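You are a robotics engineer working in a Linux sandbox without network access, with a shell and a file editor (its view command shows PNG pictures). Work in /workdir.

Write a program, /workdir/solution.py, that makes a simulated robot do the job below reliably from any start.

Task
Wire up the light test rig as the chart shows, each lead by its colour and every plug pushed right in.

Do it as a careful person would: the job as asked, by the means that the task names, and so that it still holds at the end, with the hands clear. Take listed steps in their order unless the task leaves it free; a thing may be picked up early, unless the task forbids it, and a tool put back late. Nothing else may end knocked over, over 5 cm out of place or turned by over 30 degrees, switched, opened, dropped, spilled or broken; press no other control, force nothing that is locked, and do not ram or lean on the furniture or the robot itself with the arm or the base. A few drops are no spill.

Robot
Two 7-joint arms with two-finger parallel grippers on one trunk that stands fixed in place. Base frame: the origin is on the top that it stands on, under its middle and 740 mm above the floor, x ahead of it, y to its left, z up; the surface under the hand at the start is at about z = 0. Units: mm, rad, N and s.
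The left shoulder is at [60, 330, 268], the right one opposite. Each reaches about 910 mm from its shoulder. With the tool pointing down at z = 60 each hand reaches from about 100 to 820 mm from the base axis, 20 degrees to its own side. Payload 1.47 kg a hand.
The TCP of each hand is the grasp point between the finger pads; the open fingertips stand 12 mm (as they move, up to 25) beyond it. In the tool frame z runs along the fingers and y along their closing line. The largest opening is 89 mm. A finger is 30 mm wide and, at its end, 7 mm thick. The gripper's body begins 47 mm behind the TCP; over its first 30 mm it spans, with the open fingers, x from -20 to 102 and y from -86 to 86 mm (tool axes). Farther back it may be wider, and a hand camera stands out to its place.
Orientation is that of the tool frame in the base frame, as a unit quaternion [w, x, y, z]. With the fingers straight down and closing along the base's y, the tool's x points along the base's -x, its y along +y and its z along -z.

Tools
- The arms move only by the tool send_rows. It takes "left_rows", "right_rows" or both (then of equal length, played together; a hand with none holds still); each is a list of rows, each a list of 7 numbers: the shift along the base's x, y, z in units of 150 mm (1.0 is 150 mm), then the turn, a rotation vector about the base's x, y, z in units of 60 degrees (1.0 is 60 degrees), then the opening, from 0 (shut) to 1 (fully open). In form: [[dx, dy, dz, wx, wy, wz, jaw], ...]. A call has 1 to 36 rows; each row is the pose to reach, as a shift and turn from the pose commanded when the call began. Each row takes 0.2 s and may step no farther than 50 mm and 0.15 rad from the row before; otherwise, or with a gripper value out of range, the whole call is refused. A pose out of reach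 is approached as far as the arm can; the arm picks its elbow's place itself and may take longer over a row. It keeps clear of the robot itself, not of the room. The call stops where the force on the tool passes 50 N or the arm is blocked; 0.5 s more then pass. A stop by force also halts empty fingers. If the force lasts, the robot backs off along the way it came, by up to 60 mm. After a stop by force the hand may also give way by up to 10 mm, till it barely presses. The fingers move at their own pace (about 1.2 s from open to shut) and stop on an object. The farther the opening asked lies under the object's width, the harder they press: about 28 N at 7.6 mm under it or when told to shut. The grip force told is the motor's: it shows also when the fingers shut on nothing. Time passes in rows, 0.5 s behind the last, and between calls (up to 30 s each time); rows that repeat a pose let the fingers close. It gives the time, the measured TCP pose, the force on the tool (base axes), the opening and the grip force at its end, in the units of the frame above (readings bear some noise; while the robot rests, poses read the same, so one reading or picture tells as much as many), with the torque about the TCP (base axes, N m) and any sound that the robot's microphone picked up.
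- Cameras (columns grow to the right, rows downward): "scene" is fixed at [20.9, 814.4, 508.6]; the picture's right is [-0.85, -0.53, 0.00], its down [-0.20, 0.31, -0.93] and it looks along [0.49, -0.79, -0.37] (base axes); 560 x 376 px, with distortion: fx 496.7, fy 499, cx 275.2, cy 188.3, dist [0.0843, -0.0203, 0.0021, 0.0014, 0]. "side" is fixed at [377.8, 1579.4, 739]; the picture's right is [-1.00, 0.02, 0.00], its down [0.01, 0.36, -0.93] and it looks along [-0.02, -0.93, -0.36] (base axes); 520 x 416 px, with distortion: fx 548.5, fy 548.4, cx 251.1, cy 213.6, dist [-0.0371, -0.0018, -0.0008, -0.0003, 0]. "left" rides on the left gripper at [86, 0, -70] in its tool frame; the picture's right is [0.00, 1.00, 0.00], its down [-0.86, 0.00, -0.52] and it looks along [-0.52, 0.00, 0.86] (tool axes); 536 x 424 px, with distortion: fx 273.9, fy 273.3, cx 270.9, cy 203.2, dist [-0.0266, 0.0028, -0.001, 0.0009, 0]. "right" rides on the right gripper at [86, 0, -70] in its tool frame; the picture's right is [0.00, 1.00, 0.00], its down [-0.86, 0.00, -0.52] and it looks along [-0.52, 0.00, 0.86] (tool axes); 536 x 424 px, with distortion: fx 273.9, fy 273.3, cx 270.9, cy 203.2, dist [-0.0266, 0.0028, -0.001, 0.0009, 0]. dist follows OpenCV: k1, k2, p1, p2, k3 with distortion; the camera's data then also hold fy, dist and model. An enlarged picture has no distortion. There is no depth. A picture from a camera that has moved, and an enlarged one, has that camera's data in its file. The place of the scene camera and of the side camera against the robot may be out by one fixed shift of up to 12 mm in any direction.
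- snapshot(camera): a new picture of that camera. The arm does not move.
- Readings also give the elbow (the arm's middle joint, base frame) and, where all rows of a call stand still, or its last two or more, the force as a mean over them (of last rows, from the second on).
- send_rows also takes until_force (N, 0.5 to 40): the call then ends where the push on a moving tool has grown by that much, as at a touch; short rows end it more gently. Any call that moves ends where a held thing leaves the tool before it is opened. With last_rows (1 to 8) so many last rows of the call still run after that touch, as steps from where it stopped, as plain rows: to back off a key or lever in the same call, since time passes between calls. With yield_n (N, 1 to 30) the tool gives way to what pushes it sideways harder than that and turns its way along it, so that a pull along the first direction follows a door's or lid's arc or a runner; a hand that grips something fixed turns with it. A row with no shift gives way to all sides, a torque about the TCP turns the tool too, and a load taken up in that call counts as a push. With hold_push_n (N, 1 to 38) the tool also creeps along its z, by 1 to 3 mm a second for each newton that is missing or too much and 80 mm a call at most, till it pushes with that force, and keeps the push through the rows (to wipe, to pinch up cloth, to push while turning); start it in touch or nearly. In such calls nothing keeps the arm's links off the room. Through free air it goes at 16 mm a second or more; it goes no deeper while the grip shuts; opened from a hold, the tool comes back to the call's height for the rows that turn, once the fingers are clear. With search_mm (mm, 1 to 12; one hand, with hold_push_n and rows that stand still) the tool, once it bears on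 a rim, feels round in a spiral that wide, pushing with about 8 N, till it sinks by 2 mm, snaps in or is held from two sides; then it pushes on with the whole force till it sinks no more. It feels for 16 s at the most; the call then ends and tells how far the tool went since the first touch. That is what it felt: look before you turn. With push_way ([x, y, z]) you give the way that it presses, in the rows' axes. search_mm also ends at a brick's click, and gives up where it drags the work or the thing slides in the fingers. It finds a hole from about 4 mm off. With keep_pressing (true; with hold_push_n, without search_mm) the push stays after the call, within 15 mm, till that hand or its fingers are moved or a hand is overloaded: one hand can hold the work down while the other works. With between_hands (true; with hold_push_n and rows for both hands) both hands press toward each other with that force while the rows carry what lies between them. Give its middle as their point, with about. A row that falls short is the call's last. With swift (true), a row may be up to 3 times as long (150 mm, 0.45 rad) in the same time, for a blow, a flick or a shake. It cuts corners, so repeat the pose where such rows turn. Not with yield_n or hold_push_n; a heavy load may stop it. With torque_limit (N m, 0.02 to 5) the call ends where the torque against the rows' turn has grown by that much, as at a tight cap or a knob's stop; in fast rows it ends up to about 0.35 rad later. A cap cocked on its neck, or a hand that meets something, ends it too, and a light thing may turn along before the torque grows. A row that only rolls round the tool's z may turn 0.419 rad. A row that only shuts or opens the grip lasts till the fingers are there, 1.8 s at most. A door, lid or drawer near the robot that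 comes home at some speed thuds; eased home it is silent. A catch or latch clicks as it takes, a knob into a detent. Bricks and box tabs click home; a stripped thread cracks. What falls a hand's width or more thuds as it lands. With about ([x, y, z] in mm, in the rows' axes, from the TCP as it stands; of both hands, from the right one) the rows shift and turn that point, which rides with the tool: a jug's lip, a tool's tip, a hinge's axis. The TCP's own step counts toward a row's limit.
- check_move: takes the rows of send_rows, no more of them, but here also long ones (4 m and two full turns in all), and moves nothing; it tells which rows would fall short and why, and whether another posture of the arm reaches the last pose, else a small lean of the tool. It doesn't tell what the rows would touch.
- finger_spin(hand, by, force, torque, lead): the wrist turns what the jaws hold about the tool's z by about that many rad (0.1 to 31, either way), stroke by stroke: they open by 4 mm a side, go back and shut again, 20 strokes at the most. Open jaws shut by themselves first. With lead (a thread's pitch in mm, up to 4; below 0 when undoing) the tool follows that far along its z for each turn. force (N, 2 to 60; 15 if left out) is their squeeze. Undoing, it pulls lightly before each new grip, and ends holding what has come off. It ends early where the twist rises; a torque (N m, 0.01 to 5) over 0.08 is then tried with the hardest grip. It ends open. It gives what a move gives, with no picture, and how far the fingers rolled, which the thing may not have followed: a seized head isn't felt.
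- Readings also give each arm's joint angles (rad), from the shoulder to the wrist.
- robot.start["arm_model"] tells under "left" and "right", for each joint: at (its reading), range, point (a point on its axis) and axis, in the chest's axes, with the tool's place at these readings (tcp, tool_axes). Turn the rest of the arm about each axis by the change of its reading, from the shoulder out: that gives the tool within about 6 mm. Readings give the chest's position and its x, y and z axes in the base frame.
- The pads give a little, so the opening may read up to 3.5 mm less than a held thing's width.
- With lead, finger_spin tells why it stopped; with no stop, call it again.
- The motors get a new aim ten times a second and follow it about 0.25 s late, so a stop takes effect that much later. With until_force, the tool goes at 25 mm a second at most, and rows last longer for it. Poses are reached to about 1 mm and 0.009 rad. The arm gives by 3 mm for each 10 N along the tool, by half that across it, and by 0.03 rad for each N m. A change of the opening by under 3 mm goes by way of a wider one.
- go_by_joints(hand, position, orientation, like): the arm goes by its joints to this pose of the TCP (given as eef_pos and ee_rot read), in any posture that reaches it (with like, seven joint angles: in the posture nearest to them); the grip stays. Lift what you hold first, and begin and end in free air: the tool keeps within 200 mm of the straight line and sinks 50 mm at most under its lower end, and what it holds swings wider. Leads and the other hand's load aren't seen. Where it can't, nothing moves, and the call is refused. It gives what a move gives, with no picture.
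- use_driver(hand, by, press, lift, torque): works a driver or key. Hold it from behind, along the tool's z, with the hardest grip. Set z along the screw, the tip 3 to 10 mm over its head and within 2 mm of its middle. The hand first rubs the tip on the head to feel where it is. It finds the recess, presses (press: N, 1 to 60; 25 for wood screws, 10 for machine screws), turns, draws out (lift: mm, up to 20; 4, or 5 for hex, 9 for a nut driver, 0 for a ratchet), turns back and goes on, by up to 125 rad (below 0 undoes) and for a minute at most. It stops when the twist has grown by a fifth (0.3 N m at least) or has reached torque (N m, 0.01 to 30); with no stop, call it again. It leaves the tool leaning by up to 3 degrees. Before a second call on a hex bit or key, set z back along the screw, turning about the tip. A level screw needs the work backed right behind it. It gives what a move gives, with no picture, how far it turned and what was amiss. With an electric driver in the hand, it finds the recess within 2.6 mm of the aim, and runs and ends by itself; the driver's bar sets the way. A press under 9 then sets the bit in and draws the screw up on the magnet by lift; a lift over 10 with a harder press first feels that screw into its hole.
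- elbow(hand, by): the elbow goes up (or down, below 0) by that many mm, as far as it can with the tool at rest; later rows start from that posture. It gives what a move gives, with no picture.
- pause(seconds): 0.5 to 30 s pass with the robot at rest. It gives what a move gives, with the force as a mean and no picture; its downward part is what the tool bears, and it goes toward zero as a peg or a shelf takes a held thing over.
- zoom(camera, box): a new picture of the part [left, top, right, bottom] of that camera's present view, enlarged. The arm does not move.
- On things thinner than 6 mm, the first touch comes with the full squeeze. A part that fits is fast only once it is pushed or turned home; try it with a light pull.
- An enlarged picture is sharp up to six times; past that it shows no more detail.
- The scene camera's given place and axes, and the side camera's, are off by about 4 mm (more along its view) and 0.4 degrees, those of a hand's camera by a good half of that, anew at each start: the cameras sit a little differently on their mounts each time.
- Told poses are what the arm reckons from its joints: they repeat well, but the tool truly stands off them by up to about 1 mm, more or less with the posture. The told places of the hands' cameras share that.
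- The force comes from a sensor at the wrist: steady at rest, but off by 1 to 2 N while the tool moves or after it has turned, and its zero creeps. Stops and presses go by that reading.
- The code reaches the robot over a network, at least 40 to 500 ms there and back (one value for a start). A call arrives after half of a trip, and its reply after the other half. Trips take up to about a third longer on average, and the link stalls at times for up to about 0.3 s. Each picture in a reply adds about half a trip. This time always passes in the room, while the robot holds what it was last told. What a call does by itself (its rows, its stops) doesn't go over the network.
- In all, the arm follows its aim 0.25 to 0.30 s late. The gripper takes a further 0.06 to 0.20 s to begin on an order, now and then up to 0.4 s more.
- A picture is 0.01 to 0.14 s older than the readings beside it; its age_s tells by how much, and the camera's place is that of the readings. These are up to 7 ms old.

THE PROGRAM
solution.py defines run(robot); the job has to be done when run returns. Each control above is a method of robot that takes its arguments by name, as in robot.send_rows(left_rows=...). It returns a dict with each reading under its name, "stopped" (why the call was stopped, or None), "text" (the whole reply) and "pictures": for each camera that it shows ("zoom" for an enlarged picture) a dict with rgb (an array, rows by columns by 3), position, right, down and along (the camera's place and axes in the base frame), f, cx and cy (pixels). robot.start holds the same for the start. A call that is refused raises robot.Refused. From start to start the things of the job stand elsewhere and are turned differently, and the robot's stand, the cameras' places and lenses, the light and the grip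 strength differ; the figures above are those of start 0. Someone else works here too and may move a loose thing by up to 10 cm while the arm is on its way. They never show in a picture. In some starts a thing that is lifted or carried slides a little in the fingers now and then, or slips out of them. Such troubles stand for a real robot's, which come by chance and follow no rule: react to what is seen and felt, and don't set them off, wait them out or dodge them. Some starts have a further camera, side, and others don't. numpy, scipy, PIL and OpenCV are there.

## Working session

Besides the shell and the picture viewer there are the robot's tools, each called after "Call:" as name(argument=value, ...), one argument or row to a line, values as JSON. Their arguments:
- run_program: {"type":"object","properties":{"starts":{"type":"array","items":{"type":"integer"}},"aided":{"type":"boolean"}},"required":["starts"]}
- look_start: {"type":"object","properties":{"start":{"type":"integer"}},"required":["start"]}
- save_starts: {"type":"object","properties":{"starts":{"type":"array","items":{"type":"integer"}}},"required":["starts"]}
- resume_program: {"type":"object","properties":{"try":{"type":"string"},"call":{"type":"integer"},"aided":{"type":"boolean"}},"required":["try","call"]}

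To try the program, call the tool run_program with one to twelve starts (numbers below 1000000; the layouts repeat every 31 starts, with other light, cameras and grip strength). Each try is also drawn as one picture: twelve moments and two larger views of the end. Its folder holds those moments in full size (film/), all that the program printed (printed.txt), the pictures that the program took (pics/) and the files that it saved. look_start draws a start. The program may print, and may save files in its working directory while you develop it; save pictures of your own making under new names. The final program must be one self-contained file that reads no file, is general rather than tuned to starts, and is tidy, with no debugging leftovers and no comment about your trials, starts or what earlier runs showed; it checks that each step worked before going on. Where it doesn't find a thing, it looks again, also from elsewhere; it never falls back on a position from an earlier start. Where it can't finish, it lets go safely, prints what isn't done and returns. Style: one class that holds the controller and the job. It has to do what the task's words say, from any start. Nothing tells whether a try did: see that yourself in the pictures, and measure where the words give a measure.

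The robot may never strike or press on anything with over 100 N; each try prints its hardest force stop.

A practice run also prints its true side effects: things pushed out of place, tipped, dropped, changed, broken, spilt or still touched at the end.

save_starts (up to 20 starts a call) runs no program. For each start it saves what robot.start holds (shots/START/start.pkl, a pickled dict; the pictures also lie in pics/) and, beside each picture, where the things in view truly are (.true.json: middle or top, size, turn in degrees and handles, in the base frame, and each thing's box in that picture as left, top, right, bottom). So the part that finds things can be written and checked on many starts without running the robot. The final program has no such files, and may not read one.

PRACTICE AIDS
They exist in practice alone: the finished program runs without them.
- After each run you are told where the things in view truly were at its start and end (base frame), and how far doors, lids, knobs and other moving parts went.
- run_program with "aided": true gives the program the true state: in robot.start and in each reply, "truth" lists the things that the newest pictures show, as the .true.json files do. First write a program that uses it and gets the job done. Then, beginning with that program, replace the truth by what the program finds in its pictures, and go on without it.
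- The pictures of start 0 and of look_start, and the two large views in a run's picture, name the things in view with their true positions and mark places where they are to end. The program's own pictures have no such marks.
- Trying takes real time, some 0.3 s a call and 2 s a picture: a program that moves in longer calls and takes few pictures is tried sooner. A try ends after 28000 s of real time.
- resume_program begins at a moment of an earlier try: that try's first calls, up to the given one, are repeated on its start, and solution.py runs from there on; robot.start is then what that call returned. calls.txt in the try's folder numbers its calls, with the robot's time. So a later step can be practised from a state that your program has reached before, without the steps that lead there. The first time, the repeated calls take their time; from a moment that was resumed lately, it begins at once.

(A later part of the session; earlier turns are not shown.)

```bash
        return self.crowding(bench, self.pinch(plug, 0).pose, 12, PINCH_OPEN / 2 + 8) < 20

    def tether(self, colour, *ends):
        """A test that a pose takes a lead no farther from its plugged-in end than the given places do."""
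        anchors = [socket.point for socket in self.wiring if socket.colour == colour and socket.seated]
        return lambda pose: all(np.linalg.norm(pose[:3] - anchor) < max(280, 20 + max(np.linalg.norm(end - anchor) for end in ends))
                                for anchor in anchors)

    def before_socket(self, hold, socket, standoff, roll):
        """The pose that holds the plug's pin a standoff in front of a socket."""
        centre = socket.point - (BARREL_HALF + PIN_LENGTH[socket.colour] + standoff) * self.face.inward
        return self.holding(hold, centre, self.face.yaw, roll)

    def route_to_socket(self, hand, hold, socket, after=None):
        """A way to lift a pinched plug and bring it to where the camera sees its socket past the fingers."""
        start = self.pose(hand) if after is None else after.end
        for roll, side in itertools.product((0, -12, 12, -24, 24), (1, -1)):
            near, home = (self.before_socket(hold, socket, standoff, roll) for standoff in (6, -PIN_LENGTH[socket.colour]))
            above = self.shifted(near, 32 * UP - 8 * self.face.inward)
            aside = self.shifted(above, 36 * side * np.copysign(1, (start[:3] - socket.point) @ self.face.along) * self.face.along)
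            path = self.fits(home, PINCH_OPEN) and self.route(hand, [aside], 14, after, [self.drawn_back(start, 55)],
                                                              self.tether(socket.colour, start[:3], socket.point))
            if path and self.route(hand, [above, near, home], PINCH_OPEN, path, direct=True):
                path.cost += abs(roll) / 2
                return path
        return None

    def plan_plugging(self, plug, socket):
        """The cheapest way for either hand to pinch a plug and bring it to a socket, or None."""
        plans = []
        for hand in HANDS:
            for roll in ROLLS:
                pinch = self.pinch(plug, roll)
                fetch = self.route(hand, [self.drawn_back(pinch.pose, HOVER), pinch.pose], PINCH_OPEN)
                if fetch:
                    carry = self.route_to_socket(hand, pinch.hold, socket, fetch)
                    if carry:
                        plans.append(Item(hand=hand, plug=plug, socket=socket, pinch=pinch,
                                          cost=fetch.cost / 3 + carry.cost + 2 * abs(roll)))
                    break
        return min(plans, key=lambda plan: plan.cost, default=None)

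    def setbacks_at(self, plug):
        return sum(colour == plug.colour and np.linalg.norm(point - plug.point) < 20 for colour, point in self.attempts)

    def choose(self, bench):
        """The next plug and socket to join, if a lead has all its loose plugs within reach, and the plugs that are not."""
        leads, blocked = [], []
        for colour in COLOURS:
            sockets = [socket for socket in self.wiring if socket.colour == colour and not socket.seated]
            plugs = [plug for plug in bench.plugs if plug.colour == colour][:len(sockets)]
            if plugs:
                leads.append((sorted(plugs, key=lambda plug: -self.depth(plug.point)), sockets))
        for plugs, sockets in sorted(leads, key=lambda lead: (len(lead[1]), -len(lead[0]), -self.depth(lead[0][0].point))):
            plans = [[self.plan_plugging(plug, socket) for socket in sockets]
                     if self.lies_free(bench, plug) and self.setbacks_at(plug) < 2 else [] for plug in plugs]
            blocked += [plug for plug, own in zip(plugs, plans) if not any(own)]
            if all(any(own) for own in plans):
                costs = np.array([[plan.cost if plan else 1000 for plan in own] for own in plans])
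                drags = np.array([np.linalg.norm(socket.point - plugs[-1].point) for socket in sockets])
                return plans[0][np.argmin(1.1 * costs[0] + costs[-1][::-1] + 0.3 * np.maximum(drags - 200, 0))], blocked
        return None, blocked

    # ------------------------------------------------------------------ plugging in

    def park(self, hand):
        """Take an empty hand up to where it overlooks the bench."""
        if np.linalg.norm(self.pose(hand)[:3] - PARK[hand][:3]) < 10:
            return
        pose = self.pose(hand)
        lead_in = [self.drawn_back(pose, 50)] if pose[2] < 70 else []
        self.follow(hand, self.route(hand, [PARK[hand]], self.opening[hand], lead_in=lead_in))
        self.raise_elbow(hand)
        if self.opening[hand] != FULL_OPEN:
            self.set_opening(hand, FULL_OPEN)

    def lower_onto(self, hand, pose):
        """Bring the open fingers down to a pose, gently at the end. Gives how far above it they were stopped."""
        self.follow(hand, self.route(hand, [self.drawn_back(pose, 18)], self.opening[hand], direct=True))
        self.nudge(hand, pose, pace=4, until_force=5)
        return self.pose(hand)[2] - pose[2]

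    def shut(self, hand):
        self.set_opening(hand, 0.0)
        return self.state[hand + "_gripper_width"]

    def hover(self, hand, pose, plug):
        """Hover over a pose and look again at the plug there, which may have been moved meanwhile."""
        self.go(hand, self.drawn_back(pose, HOVER))
        view = self.look(hand, [plug.point, pose[:3]], 42)
        corner = np.minimum(plug.point, pose[:3]) - 60
        patch = self.find_leads(view, corner, np.maximum(plug.point, pose[:3]) + 60 - corner)
        self.note("hover", *[(p.colour, p.point[:2], p.yaw, p.score) for p in patch.plugs])
        for seen in patch.plugs:
            if seen.colour == plug.colour and np.linalg.norm(seen.point - plug.point) < 14 and abs(self.wrap(seen.yaw - plug.yaw)) < 25:
                return self.refine_plug(view, seen), patch
        raise self.Setback(f"the {plug.colour} plug is not where it was seen")

    def pick(self, plan):
        """Pinch the plan's plug. Gives the hold."""
        hand = plan.hand
        self.opening[hand] = PINCH_OPEN
        plug, patch = self.hover(hand, plan.pinch.pose, plan.plug)
        pinches = [self.pinch(plug, roll) for roll in sorted(ROLLS, key=lambda roll: abs(roll - plan.pinch.pose[5]))]
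        pinch = next((pinch for pinch in pinches if self.fits(pinch.pose, PINCH_OPEN)), None)
        if pinch is None or not self.lies_free(patch, plug):
            self.attempts.append((plug.colour, plug.point))
            raise self.Setback(f"no room for the fingers beside the {plug.colour} plug")
        if self.lower_onto(hand, pinch.pose) > 3:
            raise self.Setback(f"the fingers met something beside the {plug.colour} plug")
        if abs(pinch.pose[5]) > 6:
            self.set_opening(hand, 17.0)
            self.nudge(hand, self.drawn_back(pinch.pose, -3.5), pace=1, until_force=4)
        if not 12 < self.shut(hand) < 15.2:
            raise self.Setback(f"the fingers did not close on the {plug.colour} plug alone")
        offset = (plug.point - self.pose(hand)[:3]) @ self.tool(hand)[1]
        return Item(offset=offset * [1, 0, 1], tilt=self.pose(hand)[4])

    def settle(self, hand, pose):
        """Go to a nearby pose and take out what the arm falls short of it."""
        aim = pose
        for _ in range(3):
            stop = self.nudge(hand, aim, pace=12)
            if stop:
                raise self.Setback(stop)
            error = pose[:3] - self.pose(hand)[:3]
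            if np.linalg.norm(np.cross(error, self.face.inward)) < 0.5:
                return
            aim = self.shifted(aim, 0.9 * error)

    def check_hold(self, hand, hold):
        """The hold as it is now, or None if the plug has slid too far to be pushed in."""
        if self.state[hand + "_gripper_width"] < 10:
            raise self.Setback("the plug slipped out of the fingers")
        hold = self.see_hold(hand, hold)
        proud = hold.offset @ self.pin_way(hold.tilt)
        return hold if hold.found > 0.3 and 3.5 < proud < 13 and -6 < hold.tilt < 18 else None

    def push(self, hand, **options):
        """Press toward the rig. Gives whether a plug was heard to snap in and stay."""
        self.send(hand, [self.pose_of(*self.aim[hand])] * 4, hold_push_n=PUSH_FORCE, push_way=self.face.inward.tolist(), **options)
        heard = self.state["text"].partition("heard:")[2].partition("\n")[0]
        return heard.rfind("snap") > heard.rfind("pop")

    def insert(self, hand, hold, socket):
        """Line the held plug up with its socket and push it in. Gives whether its pin went into the hole."""
        roll = self.pose(hand)[5]
        for shift in (np.zeros(3), 20 * UP - 20 * self.face.inward):
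            if shift.any():
                self.nudge(hand, self.shifted(self.pose(hand), shift))
            point, found = self.see_socket(hand, socket)
            if found > 0.35:
                socket.point = point
                break
        for _ in range(3):
            hold = self.check_hold(hand, hold)
            if hold is None or not self.fits(self.before_socket(hold, socket, -PIN_LENGTH[socket.colour], roll), 14):
                return False
            near = self.before_socket(hold, socket, 3, roll)
            if self.pose(hand)[2] > near[2] + 15:
                self.nudge(hand, self.shifted(near, 15 * UP - 5 * self.face.inward))
            self.settle(hand, near)
            snapped = self.push(hand, search_mm=4)
            gone = (self.pose(hand)[:3] - near[:3]) @ self.face.inward - 3
            self.note("pushed", snapped, gone, self.pose(hand) - near)
            if snapped or gone > 7:
                return True
            self.nudge(hand, self.shifted(near, -6 * self.face.inward), pace=6)
        return False

    def secure(self, hand, socket, roll):
        """With the open fingers over a socket, see that its plug sits flush, and press it home if not."""
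        hold = Item(offset=(BARREL_BEYOND_GRIP + 1) * self.pin_way(TILT) - [0, 0, 3], tilt=TILT)
        for _ in range(4):
            self.nudge(hand, self.over_socket(socket, roll))
            gap = self.see_gap(hand, socket)
            socket.seated = gap is not None and gap < 1.0
            if gap is None or socket.seated:
                return
            pose = self.before_socket(hold, socket, gap - PIN_LENGTH[socket.colour], roll)
            if self.lower_onto(hand, pose) < 3 and self.shut(hand) > 10:
                self.push(hand, search_mm=1)
            self.set_opening(hand, PINCH_OPEN)
            self.nudge(hand, self.drawn_back(self.pose(hand), 20))

    def over_socket(self, socket, roll):
        """The pose from which the camera sees a plugged-in plug clear of the fingers."""
        return self.drawn_back(np.r_[socket.point - 28 * self.face.inward, self.face.yaw, TILT, roll], 40)

    def plug_in(self, plan, bench):
        hand, socket = plan.hand, plan.socket
        self.note("plan", hand, plan.plug.colour, plan.plug.point, plan.pinch.pose, socket.number, plan.cost)
        self.attempts.append((plan.plug.colour, plan.plug.point))
        hold = self.pick(plan)
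        self.follow(hand, self.route_to_socket(hand, hold, socket))
        roll = self.pose(hand)[5]
        if not self.insert(hand, hold, socket):
            self.lay_down(hand, bench, plan.plug, BARREL_BEYOND_GRIP, 0)
            return
        self.set_opening(hand, PINCH_OPEN)
        self.secure(hand, socket, roll)

    # ------------------------------------------------------------------ laying a plug in the clear

    def handles(self, bench, plug):
        """Places to pinch a lead's cable, nearest to the plug first: the pose and the length of lead to the plug."""
        cable = bench.covered[plug.colour]
        for other in bench.plugs:
            cable = cable[np.linalg.norm(cable - other.point, axis=1) > 20]
        cable = np.vstack([plug.point - 25 * self.heading(plug.yaw), cable])
        tree = cKDTree(cable)
        lengths = 25 + dijkstra(tree.sparse_distance_matrix(tree, 16).tocsr(), indices=0)
        for length in np.arange(48, 330, 8):
            piece = cable[abs(lengths - length) < 10]
            if len(piece) < 8:
                continue
            _, extents, ways = np.linalg.svd(piece - piece.mean(axis=0))
            way = ways[0] * np.copysign(1, ways[0] @ (plug.point - piece[0]))
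            for turn in (0, 180):
                pose = np.r_[piece.mean(axis=0)[:2], TIP_BEYOND_GRIP - 1, np.degrees(np.arctan2(way[1], way[0])) + turn, 0, 0]
                if extents[0] < 9 * len(piece) ** 0.5 and self.crowding(bench, pose, 10, 17) < 30:
                    yield pose, length

    def route_to_clearing(self, hand, bench, plug, length, bearing, after=None):
        """A way to lift a lead, held a length from its plug, and lay it so that the plug trails onto a free spot.
        The bearing is the plug's direction from the hand, relative to the hand's yaw."""
        start = self.pose(hand) if after is None else after.end
        spots = self.grid(self.face.point, -self.face.inward, np.arange(95, 300, 20), self.face.along, np.arange(-460, 400, 20)).reshape(-1, 3)
        spots = spots[self.on_open_bench(spots + 70 * self.face.along) & self.on_open_bench(spots - 70 * self.face.along) & (spots[:, 0] > 170)]
        room = np.minimum(cKDTree(np.vstack(list(bench.covered.values()))).query(spots)[0], 55)
        others = np.array([other.point for other in bench.plugs if other.colour != plug.colour or length < 100 and other is not plug]).reshape(-1, 3)
        options = []
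        for (spot, free), yaw in itertools.product(zip(spots, room), self.face.yaw + np.arange(-90, 91, 30)):
            laid = spot - np.outer(np.linspace(0, length + 60, 12), self.heading(yaw))
            covers = np.linalg.norm(laid[:, None] - others, axis=2).min(initial=45)
            options.append((np.linalg.norm(spot - plug.point) + 0.6 * abs(self.wrap(yaw - bearing - start[3])) - 8 * (free + covers), spot, yaw))
        for _, spot, yaw in sorted(options, key=lambda option: option[0])[:60]:
            end = np.r_[spot - length * self.heading(yaw) + 12 * UP, yaw - bearing, start[4], 0]
            top = np.r_[spot - min(length, 30) * self.heading(yaw) + (length + 35) * UP, end[3:]]
            path = self.on_open_bench(end[:3]) and self.route(hand, [top, end], 14, after, [self.drawn_back(start, 40)], self.tether(plug.colour, start[:3]))
            if path:
                return path
        return None

    def lay_down(self, hand, bench, plug, length, bearing):
        self.follow(hand, self.route_to_clearing(hand, bench, plug, length, bearing), pace=25)
        self.set_opening(hand, PINCH_OPEN)

    def clear(self, bench, plug):
        """Move a plug into the clear by its cable. Gives whether there was a way to."""
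        skip = self.setbacks_at(plug) // 3
        for (pose, length), hand in itertools.product(list(self.handles(bench, plug))[4 * skip:], HANDS[::1 if plug.point[1] > 0 else -1]):
            toward = plug.point - pose[:3]
            bearing = np.degrees(np.arctan2(toward[1], toward[0])) - pose[3]
            fetch = self.route(hand, [self.drawn_back(pose, HOVER), pose], 20)
            if fetch and self.route_to_clearing(hand, bench, plug, length, bearing, fetch):
                self.note("clear", hand, plug.colour, plug.point, pose, length)
                self.attempts.append((plug.colour, plug.point))
                self.pinch_cable(hand, plug.colour, pose)
                self.lay_down(hand, bench, plug, length, bearing)
                return True
        return False

    def pinch_cable(self, hand, colour, pose):
        self.opening[hand] = 20.0
        self.go(hand, self.drawn_back(pose, HOVER))
        cable = self.find_leads(self.look(hand, pose[:3], 40), pose[:3] - 40, (80, 80)).covered[colour] - pose[:3]
        across = self.heading(pose[3] + 90)
        offsets = (cable @ across)[(abs(cable @ self.heading(pose[3])) < 14) & (abs(cable @ across) < 11)]
        if len(offsets) < 8:
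            raise self.Setback(f"the {colour} lead is not where it was seen")
        if self.lower_onto(hand, self.shifted(pose, offsets.mean() * across)) > 4 or not 1 < self.shut(hand) < 9:
            raise self.Setback(f"the fingers did not close on the {colour} lead")

    # ------------------------------------------------------------------ the job

    def inspect(self, sockets):
        """Look closely at these sockets again and note which hold their plug right in."""
        for socket in sockets:
            hands = HANDS[::1 if socket.point[1] > 0 else -1]
            for hand, roll in itertools.product(hands, (0, -12, 12, -24, 24)):
                self.park(HANDS[1 - HANDS.index(hand)])
                path = self.route(hand, [self.over_socket(socket, roll)], PINCH_OPEN)
                if path:
                    self.opening[hand] = PINCH_OPEN
                    self.follow(hand, path)
                    self.secure(hand, socket, roll)
                    break

    def let_go(self):
        """Set down whatever a hand still holds and take both hands clear."""
        for hand in sorted(HANDS, key=lambda hand: self.pose(hand)[2]):
            if self.opening[hand] == 0:
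                pose = self.pose(hand)
                if self.state[hand + "_gripper_width"] > 1 and pose[2] > 50:
                    self.nudge(hand, self.shifted(pose, (15 - pose[2]) * UP - 25 * self.face.inward), until_force=6)
                self.set_opening(hand, PINCH_OPEN)
            self.park(hand)

    def step(self):
        """Do the next thing that the job needs. Gives whether it is finished."""
        if not self.wiring:
            for hand in HANDS:
                if hand not in self.cameras:
                    self.raise_elbow(hand)
                    self.calibrate(hand)
            self.find_face()
            self.find_sockets()
            self.read_chart()
        if all(socket.seated for socket in self.wiring):
            self.inspect(self.wiring)
            return all(socket.seated for socket in self.wiring)
        bench = self.survey_bench()
        plan, blocked = self.choose(bench)
        if plan:
            self.plug_in(plan, bench)
        elif not any(self.clear(bench, plug) for plug in blocked):
            self.note("stuck", blocked)
            return True
        return False

    def work(self):
        for _ in range(40):
            try:
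                self.let_go()
                if self.step():
                    break
            except (self.Setback, self.robot.Refused) as setback:
                print(f"Trying again: {setback}.")
                self.note("SETBACK", setback)
        self.let_go()
        for socket in self.wiring:
            if not socket.seated:
                print(f"Not done: the {socket.colour} plug is not in socket {socket.number} from the left.")

    def note(self, *what):
        pass
EOF
python3 - <<'EOF'
s=open('/workdir/dev/p1.py').read()
s=s.replace("lead_in=(), allowed=None):","lead_in=(), allowed=None, direct=False):")
s=s.replace('''        for detour in detours:
            for turn in turns:
                ahead = [goal + np.eye(6)[3] * (begin[3] + turn - goals[0][3]) for goal in goals]
                via = [] if detour is None else [np.r_[detour, height, begin[3] + turn / 2, 0, 0]]
                waypoints = [*lead_in, *via, *ahead]
                if allowed is None or all(allowed(pose) for pose in self.steps(start, waypoints)):
                    path = self.rehearse(hand, start, joints, waypoints, opening)
                    if path is not None:
                        return path
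''','''        for detour, turn in [(None, turn)] if direct else itertools.product(detours, turns):
            ahead = [goal + np.eye(6)[3] * (begin[3] + turn - goals[0][3]) for goal in goals]
            via = [] if detour is None else [np.r_[detour, height, begin[3] + turn / 2, 0, 0]]
            waypoints = [*lead_in, *via, *ahead]
            if allowed is None or all(allowed(pose) for pose in self.steps(start, waypoints)):
                path = self.rehearse(hand, start, joints, waypoints, opening)
                if path is not None:
                    return path
''')
s=s.replace('''    def follow(self, hand, path):''','''    def follow(self, hand, path, pace=44.0):''').replace("stop = self.move(hand, path.waypoints)","stop = self.move(hand, path.waypoints, pace)")
s=s.replace("        self.sockets = []\n","        self.sockets, self.wiring, self.attempts = [], [], []\n")
s=s.replace("TILT, HOVER, PUSH_FORCE = 6.0, 100.0, 18.0\n","TILT, HOVER, PUSH_FORCE = 6.0, 100.0, 18.0\nROLLS = (0, 5, -5, 10, -10, 15, -15)\n")
open('/workdir/dev/p1.py','w').write(s)
EOF
cat > dev/hooks.py <<'EOF'


import json as _json, time as _time, sys as _sys
np.set_printoptions(precision=2, suppress=True, linewidth=200)
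def _fmt(x):
    if isinstance(x, (tuple, list)): return '(' + ' '.join(_fmt(v) for v in x) + ')'
    if isinstance(x, np.ndarray): return '[' + ' '.join(f'{v:.1f}' if abs(v) > 0.2 else f'{v:.2f}' for v in x.ravel()) + ']'
    if isinstance(x, (float, np.floating)): return f'{x:.2f}'
    return str(x)
class Spy:
    def __init__(s, robot):
        s._r = robot; s.start = robot.start; s.Refused = robot.Refused; s.n = 0; s.job = None
        s.log = open('log.txt', 'w'); s.meta = open('meta.jsonl', 'w'); s.t0 = _time.time(); s.truth = None
    def say(s, *a): print(*a, file=s.log, flush=True)
    def __getattr__(s, name):
        def call(**kw):
            names = []; f = _sys._getframe(1)
            while f and f.f_code.co_name != 'work':
                if f.f_code.co_name not in ('send', 'move', 'follow', 'step', 'look', 'nudge', 'go', 'plug_in', '<genexpr>'): names.append(f.f_code.co_name)
                f = f.f_back
            who = '<'.join(names[:3])
            r = getattr(s._r, name)(**kw); s.n += 1
            if name in ('zoom', 'snapshot'):
                p = list(r['pictures'].values())[0]; cam = kw['camera']
                cv2.imwrite(f'v{s.n:03d}.png', p['rgb'][..., ::-1]); s.pic = s.n
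                m = {k: (v.tolist() if isinstance(v, np.ndarray) else v) for k, v in p.items() if k != 'rgb'}
                m.update(n=s.n, cam=cam, who=who, truth=r.get('truth'), lens=s.job.lens_shift[cam].tolist(), state={k: v for k, v in s.job.state.items() if k.startswith(('left_', 'right_'))})
                print(_json.dumps(m), file=s.meta, flush=True)
                near = [(t['name'], t['centre'], t['yaw'], t['tilt']) for t in r.get('truth') or [] if t['name'].endswith(' plug') and np.linalg.norm(np.array(t['centre'][:2]) - s.job.pose(cam)[:2]) < 32]
                s.say(f'#{s.n} {name} {cam} {who}', near or '')
            elif 'clock' in r:
                h = kw.get('hand') or ('left' if 'left_rows' in kw else 'right')
                ax = Rotation.from_quat(np.roll(r[h + '_ee_rot'], -1)).as_matrix()
                extra = [l[:150] for l in r['text'].split('chest axes')[1].split('\n')[1:]]
                s.say(f"#{s.n} t={r['clock']:.1f} ({_time.time()-s.t0:.0f}) {h} {who} n={len(kw.get(h+'_rows', []))} {_fmt(WiringJob.pose_of(np.array(r[h+'_eef_pos']), ax))} F{_fmt(np.array(r[h+'_force']))} w{r[h+'_gripper_width']} g{r[h+'_grasp_force']} {extra or ''}")
            else: s.say(f'#{s.n}', name, r['text'], [k for k in r])
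            return r
        return call
class DevJob(WiringJob):
    def note(self, *what): self.robot.say('   *', *[_fmt(w) for w in what])
    def fit(self, view, image, model, spread, knee):
        best, found = super().fit(view, image, model, spread, knee)
        im = np.clip(np.exp(view.image) - 4, 0, 255); im = (255 * (im / 255) ** 0.75).astype(np.uint8)[..., ::-1].copy()
        for line in model(best):
            for p in self.project(view, line): cv2.circle(im, tuple(int(x) for x in np.rint(p * 16)), 18, (255, 0, 255), -1, cv2.LINE_AA, 4)
        cv2.putText(im, f'{_fmt(best)} {found:.2f}', (5, 410), 0, 0.7, (0, 255, 255), 2)
        cv2.imwrite(f'f{self.robot.pic:03d}_{_sys._getframe(1).f_code.co_name}.jpg', im)
        return best, found
    def look(self, hand, points, margin=0.0):
        view = super().look(hand, points, margin)
        import pickle
        f = _sys._getframe(1)
        keep = {k: v for k, v in self.__dict__.items() if k not in ('robot', 'cameras', 'state')}
        pickle.dump((keep, {k: v for k, v in f.f_locals.items() if k in ('hand', 'hold', 'socket', 'plug', 'pose', 'corner', 'size')}), open(f's{self.robot.pic:03d}.pkl', 'wb'))
        return view
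    def step(self):
        if _time.time() - self.robot.t0 > LIMIT: self.note('TIME LIMIT'); return True
        return super().step()
LIMIT = 1500
def run(robot):
    spy = Spy(robot); spy.job = DevJob(spy); spy.job.work()
EOF
cat > dev/build.sh <<'EOF'
cd /workdir && cat dev/p1.py dev/p2.py dev/p3.py dev/p4.py dev/hooks.py > solution.py && python3 -c "import solution"
EOF
sh dev/build.sh
cat > tmp/t5.py <<'EOF'
exec(open('/workdir/dev/load.py').read())
import time
WiringJob.note=lambda s,*a: print(*a)
ims=[]
for s,(xf,y0) in {6:(455,-100),14:(455,100),5:(355,50),8:(405,-50)}.items():
    j=job(s); M=metas(f'008_start{s}')
    sn=[m for m in M.values() if m.get('dist') is not None]
    j.snapshot=lambda h: view(j,sn[HANDS.index(h)])
    j.find_face()
    j.sockets=[Item(point=np.array([xf,y0+y,40.5])) for y in (310,250,160,100,40,-60,-120,-180,-290,-350)]
    for m in (sn[0],sn[1],M[sn[0]['n']+1]):
        t=time.time(); v=view(j,m); r=j.find_leads(v,np.array([50,-550.]),(xf-30,1100)); 
        print(round(time.time()-t,1),[(p.colour,p.point[:2].round().tolist(),round(p.yaw),round(float(p.score),2)) for p in r.plugs])
        im=np.zeros((430,1100,3),np.uint8)
        for c,col in zip(COLOURS,((255,0,0),(255,255,0),(0,90,255),(200,200,200))):
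            for p in r.covered[c]: im[int(p[0]-50):int(p[0]-48),int(p[1]+550):int(p[1]+552)]=col
        ims.append(im)
mont(ims,3,'tmp/a.png',.6)
EOF
python3 tmp/t5.py
```

```text
face [457.98  -4.     0.  ] -0.5
0.4 [('red', [252.0, -284.0], 90, 1.15), ('yellow', [352.0, -66.0], -75, 1.12), ('red', [292.0, -282.0], 90, 1.11), ('yellow', [390.0, -56.0], -75, 1.09), ('black', [270.0, -112.0], -95, 1.05), ('blue', [360.0, -220.0], 95, 1.05), ('black', [231.0, -108.0], -90, 1.01), ('blue', [399.0, -215.0], 100, 0.99), ('black', [454.0, -377.0], -115, 0.69), ('black', [457.0, -72.0], -105, 0.62), ('black', [454.0, -139.0], -120, 0.58), ('black', [452.0, -296.0], 95, 0.57), ('black', [381.0, -28.0], -80, 0.52), ('black', [244.0, 170.0], 85, 0.52), ('black', [238.0, 132.0], -100, 0.52)]
0.4 [('red', [287.0, -281.0], 90, 1.2), ('red', [247.0, -281.0], 90, 1.12), ('blue', [355.0, -216.0], 95, 1.11), ('blue', [394.0, -212.0], 95, 1.08), ('yellow', [385.0, -52.0], -75, 1.04), ('black', [225.0, -106.0], -95, 1.04), ('yellow', [347.0, -64.0], -75, 1.02), ('black', [265.0, -108.0], -95, 0.99), ('black', [282.0, -450.0], -105, 0.79), ('black', [462.0, 116.0], -120, 0.73), ('black', [287.0, -432.0], 70, 0.72), ('black', [448.0, -463.0], 120, 0.72), ('black', [460.0, -82.0], -95, 0.72), ('black', [458.0, -370.0], 95, 0.7), ('black', [286.0, -414.0], 90, 0.69), ('black', [246.0, -310.0], 85, 0.68), ('black', [288.0, -344.0], 95, 0.68), ('black', [462.0, 78.0], 75, 0.65), ('black', [244.0, -390.0], -85, 0.65), ('black', [458.0, 54.0], -110, 0.63), ('black', [250.0, -449.0], -75, 0.63), ('black', [287.0, -308.0], 95, 0.59), ('black', [462.0, 13.0], 65, 0.58), ('black', [456.0, -52.0], -105, 0.55), ('black', [456.0, -22.0], 110, 0.53), ('black', [265.0, 184.0], 0, 0.51)]
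0.3 [('black', [245.0, 172.0], 85, 0.64), ('black', [278.0, -30.0], -90, 0.64), ('black', [288.0, 168.0], 90, 0.62), ('black', [243.0, 64.0], 85, 0.61), ('black', [236.0, 87.0], -95, 0.6), ('black', [240.0, 2.0], -90, 0.6), ('black', [281.0, 20.0], -85, 0.59), ('black', [276.0, 78.0], 95, 0.58), ('black', [272.0, -14.0], -100, 0.58), ('black', [282.0, 50.0], -85, 0.58), ('black', [238.0, 130.0], 95, 0.58), ('black', [232.0, -18.0], -105, 0.58), ('black', [291.0, 130.0], -85, 0.57), ('black', [288.0, 111.0], -90, 0.57), ('black', [254.0, 180.0], 60, 0.53)]
face [454.    -1.98   0.  ] -0.25
0.4 [('red', [168.0, 40.0], 55, 1.2), ('red', [200.0, 16.0], 55, 1.17), ('yellow', [401.0, 133.0], -80, 1.05), ('yellow', [361.0, 130.0], -85, 1.04), ('blue', [399.0, -45.0], 110, 0.99), ('blue', [436.0, -30.0], 110, 0.96), ('black', [116.0, -106.0], -120, 0.8), ('black', [450.0, -178.0], 115, 0.75), ('black', [184.0, -7.0], 55, 0.69), ('black', [246.0, 180.0], -115, 0.68), ('black', [350.0, 308.0], 55, 0.68), ('black', [336.0, 284.0], -115, 0.67), ('black', [450.0, -264.0], 130, 0.67), ('black', [282.0, 172.0], -110, 0.67), ('black', [128.0, -16.0], 55, 0.66), ('black', [108.0, -44.0], -120, 0.65), ('black', [129.0, -83.0], -135, 0.63), ('black', [152.0, -56.0], 45, 0.6), ('black', [174.0, -19.0], 55, 0.59), ('black', [448.0, -97.0], 95, 0.57), ('black', [456.0, 148.0], -105, 0.54), ('black', [150.0, 14.0], 55, 0.53)]
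0.3 [('red', [162.0, 40.0], 55, 1.21), ('red', [196.0, 18.0], 55, 1.2), ('blue', [394.0, -44.0], 110, 1.11), ('blue', [431.0, -28.0], 110, 1.08), ('black', [455.0, 318.0], -115, 1.05), ('yellow', [395.0, 134.0], -85, 1.03), ('black', [242.0, 184.0], -115, 1.03), ('yellow', [354.0, 132.0], -85, 1.02), ('black', [277.0, 171.0], -110, 0.98), ('black', [458.0, 110.0], -80, 0.78), ('black', [346.0, 316.0], -120, 0.75), ('black', [458.0, -168.0], 85, 0.72), ('black', [368.0, 350.0], 55, 0.72), ('black', [318.0, 266.0], 60, 0.66), ('black', [324.0, 348.0], 70, 0.64), ('black', [455.0, -274.0], 120, 0.59), ('black', [452.0, 136.0], 120, 0.58), ('black', [453.0, -192.0], 105, 0.57)]
0.2 [('yellow', [361.0, 130.0], -85, 1.24), ('yellow', [401.0, 132.0], -80, 1.22), ('black', [250.0, 188.0], -115, 1.07), ('black', [284.0, 175.0], -110, 1.05), ('blue', [427.0, -22.0], 15, 0.67), ('black', [356.0, 320.0], -120, 0.62), ('black', [326.0, 274.0], 60, 0.61), ('black', [270.0, 222.0], 55, 0.61), ('black', [338.0, 368.0], -120, 0.56), ('black', [394.0, 442.0], 15, 0.52)]
face [351.     1.53   0.  ] 0.25
0.2 [('red', [132.0, -59.0], 110, 1.19), ('red', [169.0, -44.0], 110, 1.16), ('blue', [252.0, -22.0], 115, 1.09), ('yellow', [298.0, 88.0], -90, 1.08), ('yellow', [258.0, 88.0], -90, 1.08), ('blue', [287.0, -2.0], 115, 1.08), ('black', [155.0, 120.0], -115, 1.03), ('black', [118.0, 137.0], -115, 0.97), ('black', [354.0, -220.0], 120, 0.8), ('black', [344.0, -315.0], 115, 0.69), ('black', [354.0, 83.0], 115, 0.55), ('black', [215.0, 260.0], -120, 0.52), ('black', [344.0, -152.0], 95, 0.5)]
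0.3 [('red', [136.0, -56.0], 110, 1.12), ('red', [173.0, -42.0], 110, 1.12), ('blue', [254.0, -17.0], 115, 1.03), ('blue', [289.0, 1.0], 115, 1.03), ('yellow', [260.0, 90.0], -90, 1.02), ('yellow', [300.0, 92.0], -90, 1.02), ('black', [158.0, 120.0], -115, 1.0), ('black', [122.0, 138.0], -115, 1.0), ('black', [202.0, -213.0], -55, 0.79), ('black', [182.0, -68.0], 110, 0.77), ('black', [196.0, -98.0], 115, 0.74), ('black', [148.0, -82.0], 115, 0.74), ('black', [228.0, -178.0], -60, 0.71), ('black', [216.0, -157.0], -80, 0.7), ('black', [162.0, -126.0], 110, 0.67), ('black', [174.0, -164.0], 125, 0.67), ('black', [184.0, -174.0], -55, 0.65), ('black', [210.0, -129.0], -60, 0.65)]
0.3 [('yellow', [259.0, 87.0], -90, 1.25), ('yellow', [299.0, 88.0], -90, 1.21), ('blue', [287.0, -2.0], 120, 1.17), ('blue', [251.0, -20.0], 120, 1.13), ('black', [173.0, 168.0], -120, 0.69), ('black', [162.0, 232.0], -120, 0.68), ('black', [232.0, 390.0], 65, 0.63), ('black', [220.0, 370.0], -125, 0.61), ('black', [192.0, 194.0], 60, 0.6), ('black', [196.0, 315.0], -115, 0.6), ('black', [247.0, 310.0], 55, 0.6), ('black', [184.0, 269.0], 60, 0.6), ('black', [212.0, 252.0], -120, 0.6), ('black', [212.0, 349.0], -120, 0.59), ('black', [244.0, 397.0], 45, 0.59), ('black', [234.0, 300.0], -125, 0.59), ('black', [212.0, 234.0], -105, 0.58), ('black', [264.0, 343.0], -105, 0.58), ('black', [270.0, 356.0], 60, 0.58)]
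face [408.   0.   0.] 0.0
0.3 [('red', [124.0, -73.0], 100, 1.12), ('blue', [267.0, -161.0], 90, 1.07), ('blue', [307.0, -162.0], 90, 1.04), ('yellow', [306.0, 130.0], -105, 0.99), ('yellow', [344.0, 120.0], -105, 0.97), ('black', [220.0, -14.0], -125, 0.91), ('black', [186.0, 8.0], -125, 0.91), ('black', [408.0, -370.0], -85, 0.86), ('black', [412.0, -322.0], 110, 0.8), ('black', [412.0, 97.0], 115, 0.6), ('black', [412.0, 126.0], 105, 0.6), ('black', [378.0, 278.0], 90, 0.58), ('black', [397.0, -249.0], 90, 0.56), ('black', [406.0, -12.0], 120, 0.56), ('black', [408.0, 44.0], 115, 0.55), ('black', [142.0, -242.0], -115, 0.53), ('black', [408.0, -40.0], -110, 0.53), ('black', [408.0, 80.0], -110, 0.52), ('black', [313.0, 158.0], -105, 0.52), ('black', [400.0, -96.0], -120, 0.52), ('black', [350.0, 146.0], -110, 0.5)]
0.3 [('red', [88.0, -72.0], 100, 1.15), ('blue', [270.0, -155.0], 90, 1.14), ('red', [128.0, -68.0], 100, 1.12), ('blue', [310.0, -156.0], 90, 1.11), ('black', [190.0, 10.0], -125, 1.1), ('black', [224.0, -12.0], -125, 1.06), ('yellow', [308.0, 133.0], -105, 1.01), ('yellow', [346.0, 124.0], -105, 0.97), ('black', [402.0, -410.0], -115, 0.68), ('black', [412.0, -322.0], 110, 0.65), ('black', [132.0, -98.0], 105, 0.6), ('black', [182.0, 238.0], -115, 0.57), ('black', [128.0, -250.0], -170, 0.56), ('black', [214.0, 276.0], 15, 0.55)]
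0.3 [('yellow', [305.0, 130.0], -105, 1.21), ('yellow', [344.0, 120.0], -105, 1.21), ('black', [222.0, -11.0], -120, 1.2), ('black', [412.0, -18.0], -80, 0.77), ('black', [211.0, 42.0], -100, 0.65), ('black', [212.0, 136.0], 95, 0.6), ('black', [235.0, 262.0], 90, 0.58), ('black', [241.0, 171.0], -80, 0.58), ('black', [180.0, 237.0], 95, 0.58), ('black', [194.0, 168.0], -75, 0.57), ('black', [184.0, 192.0], -85, 0.56)]
```

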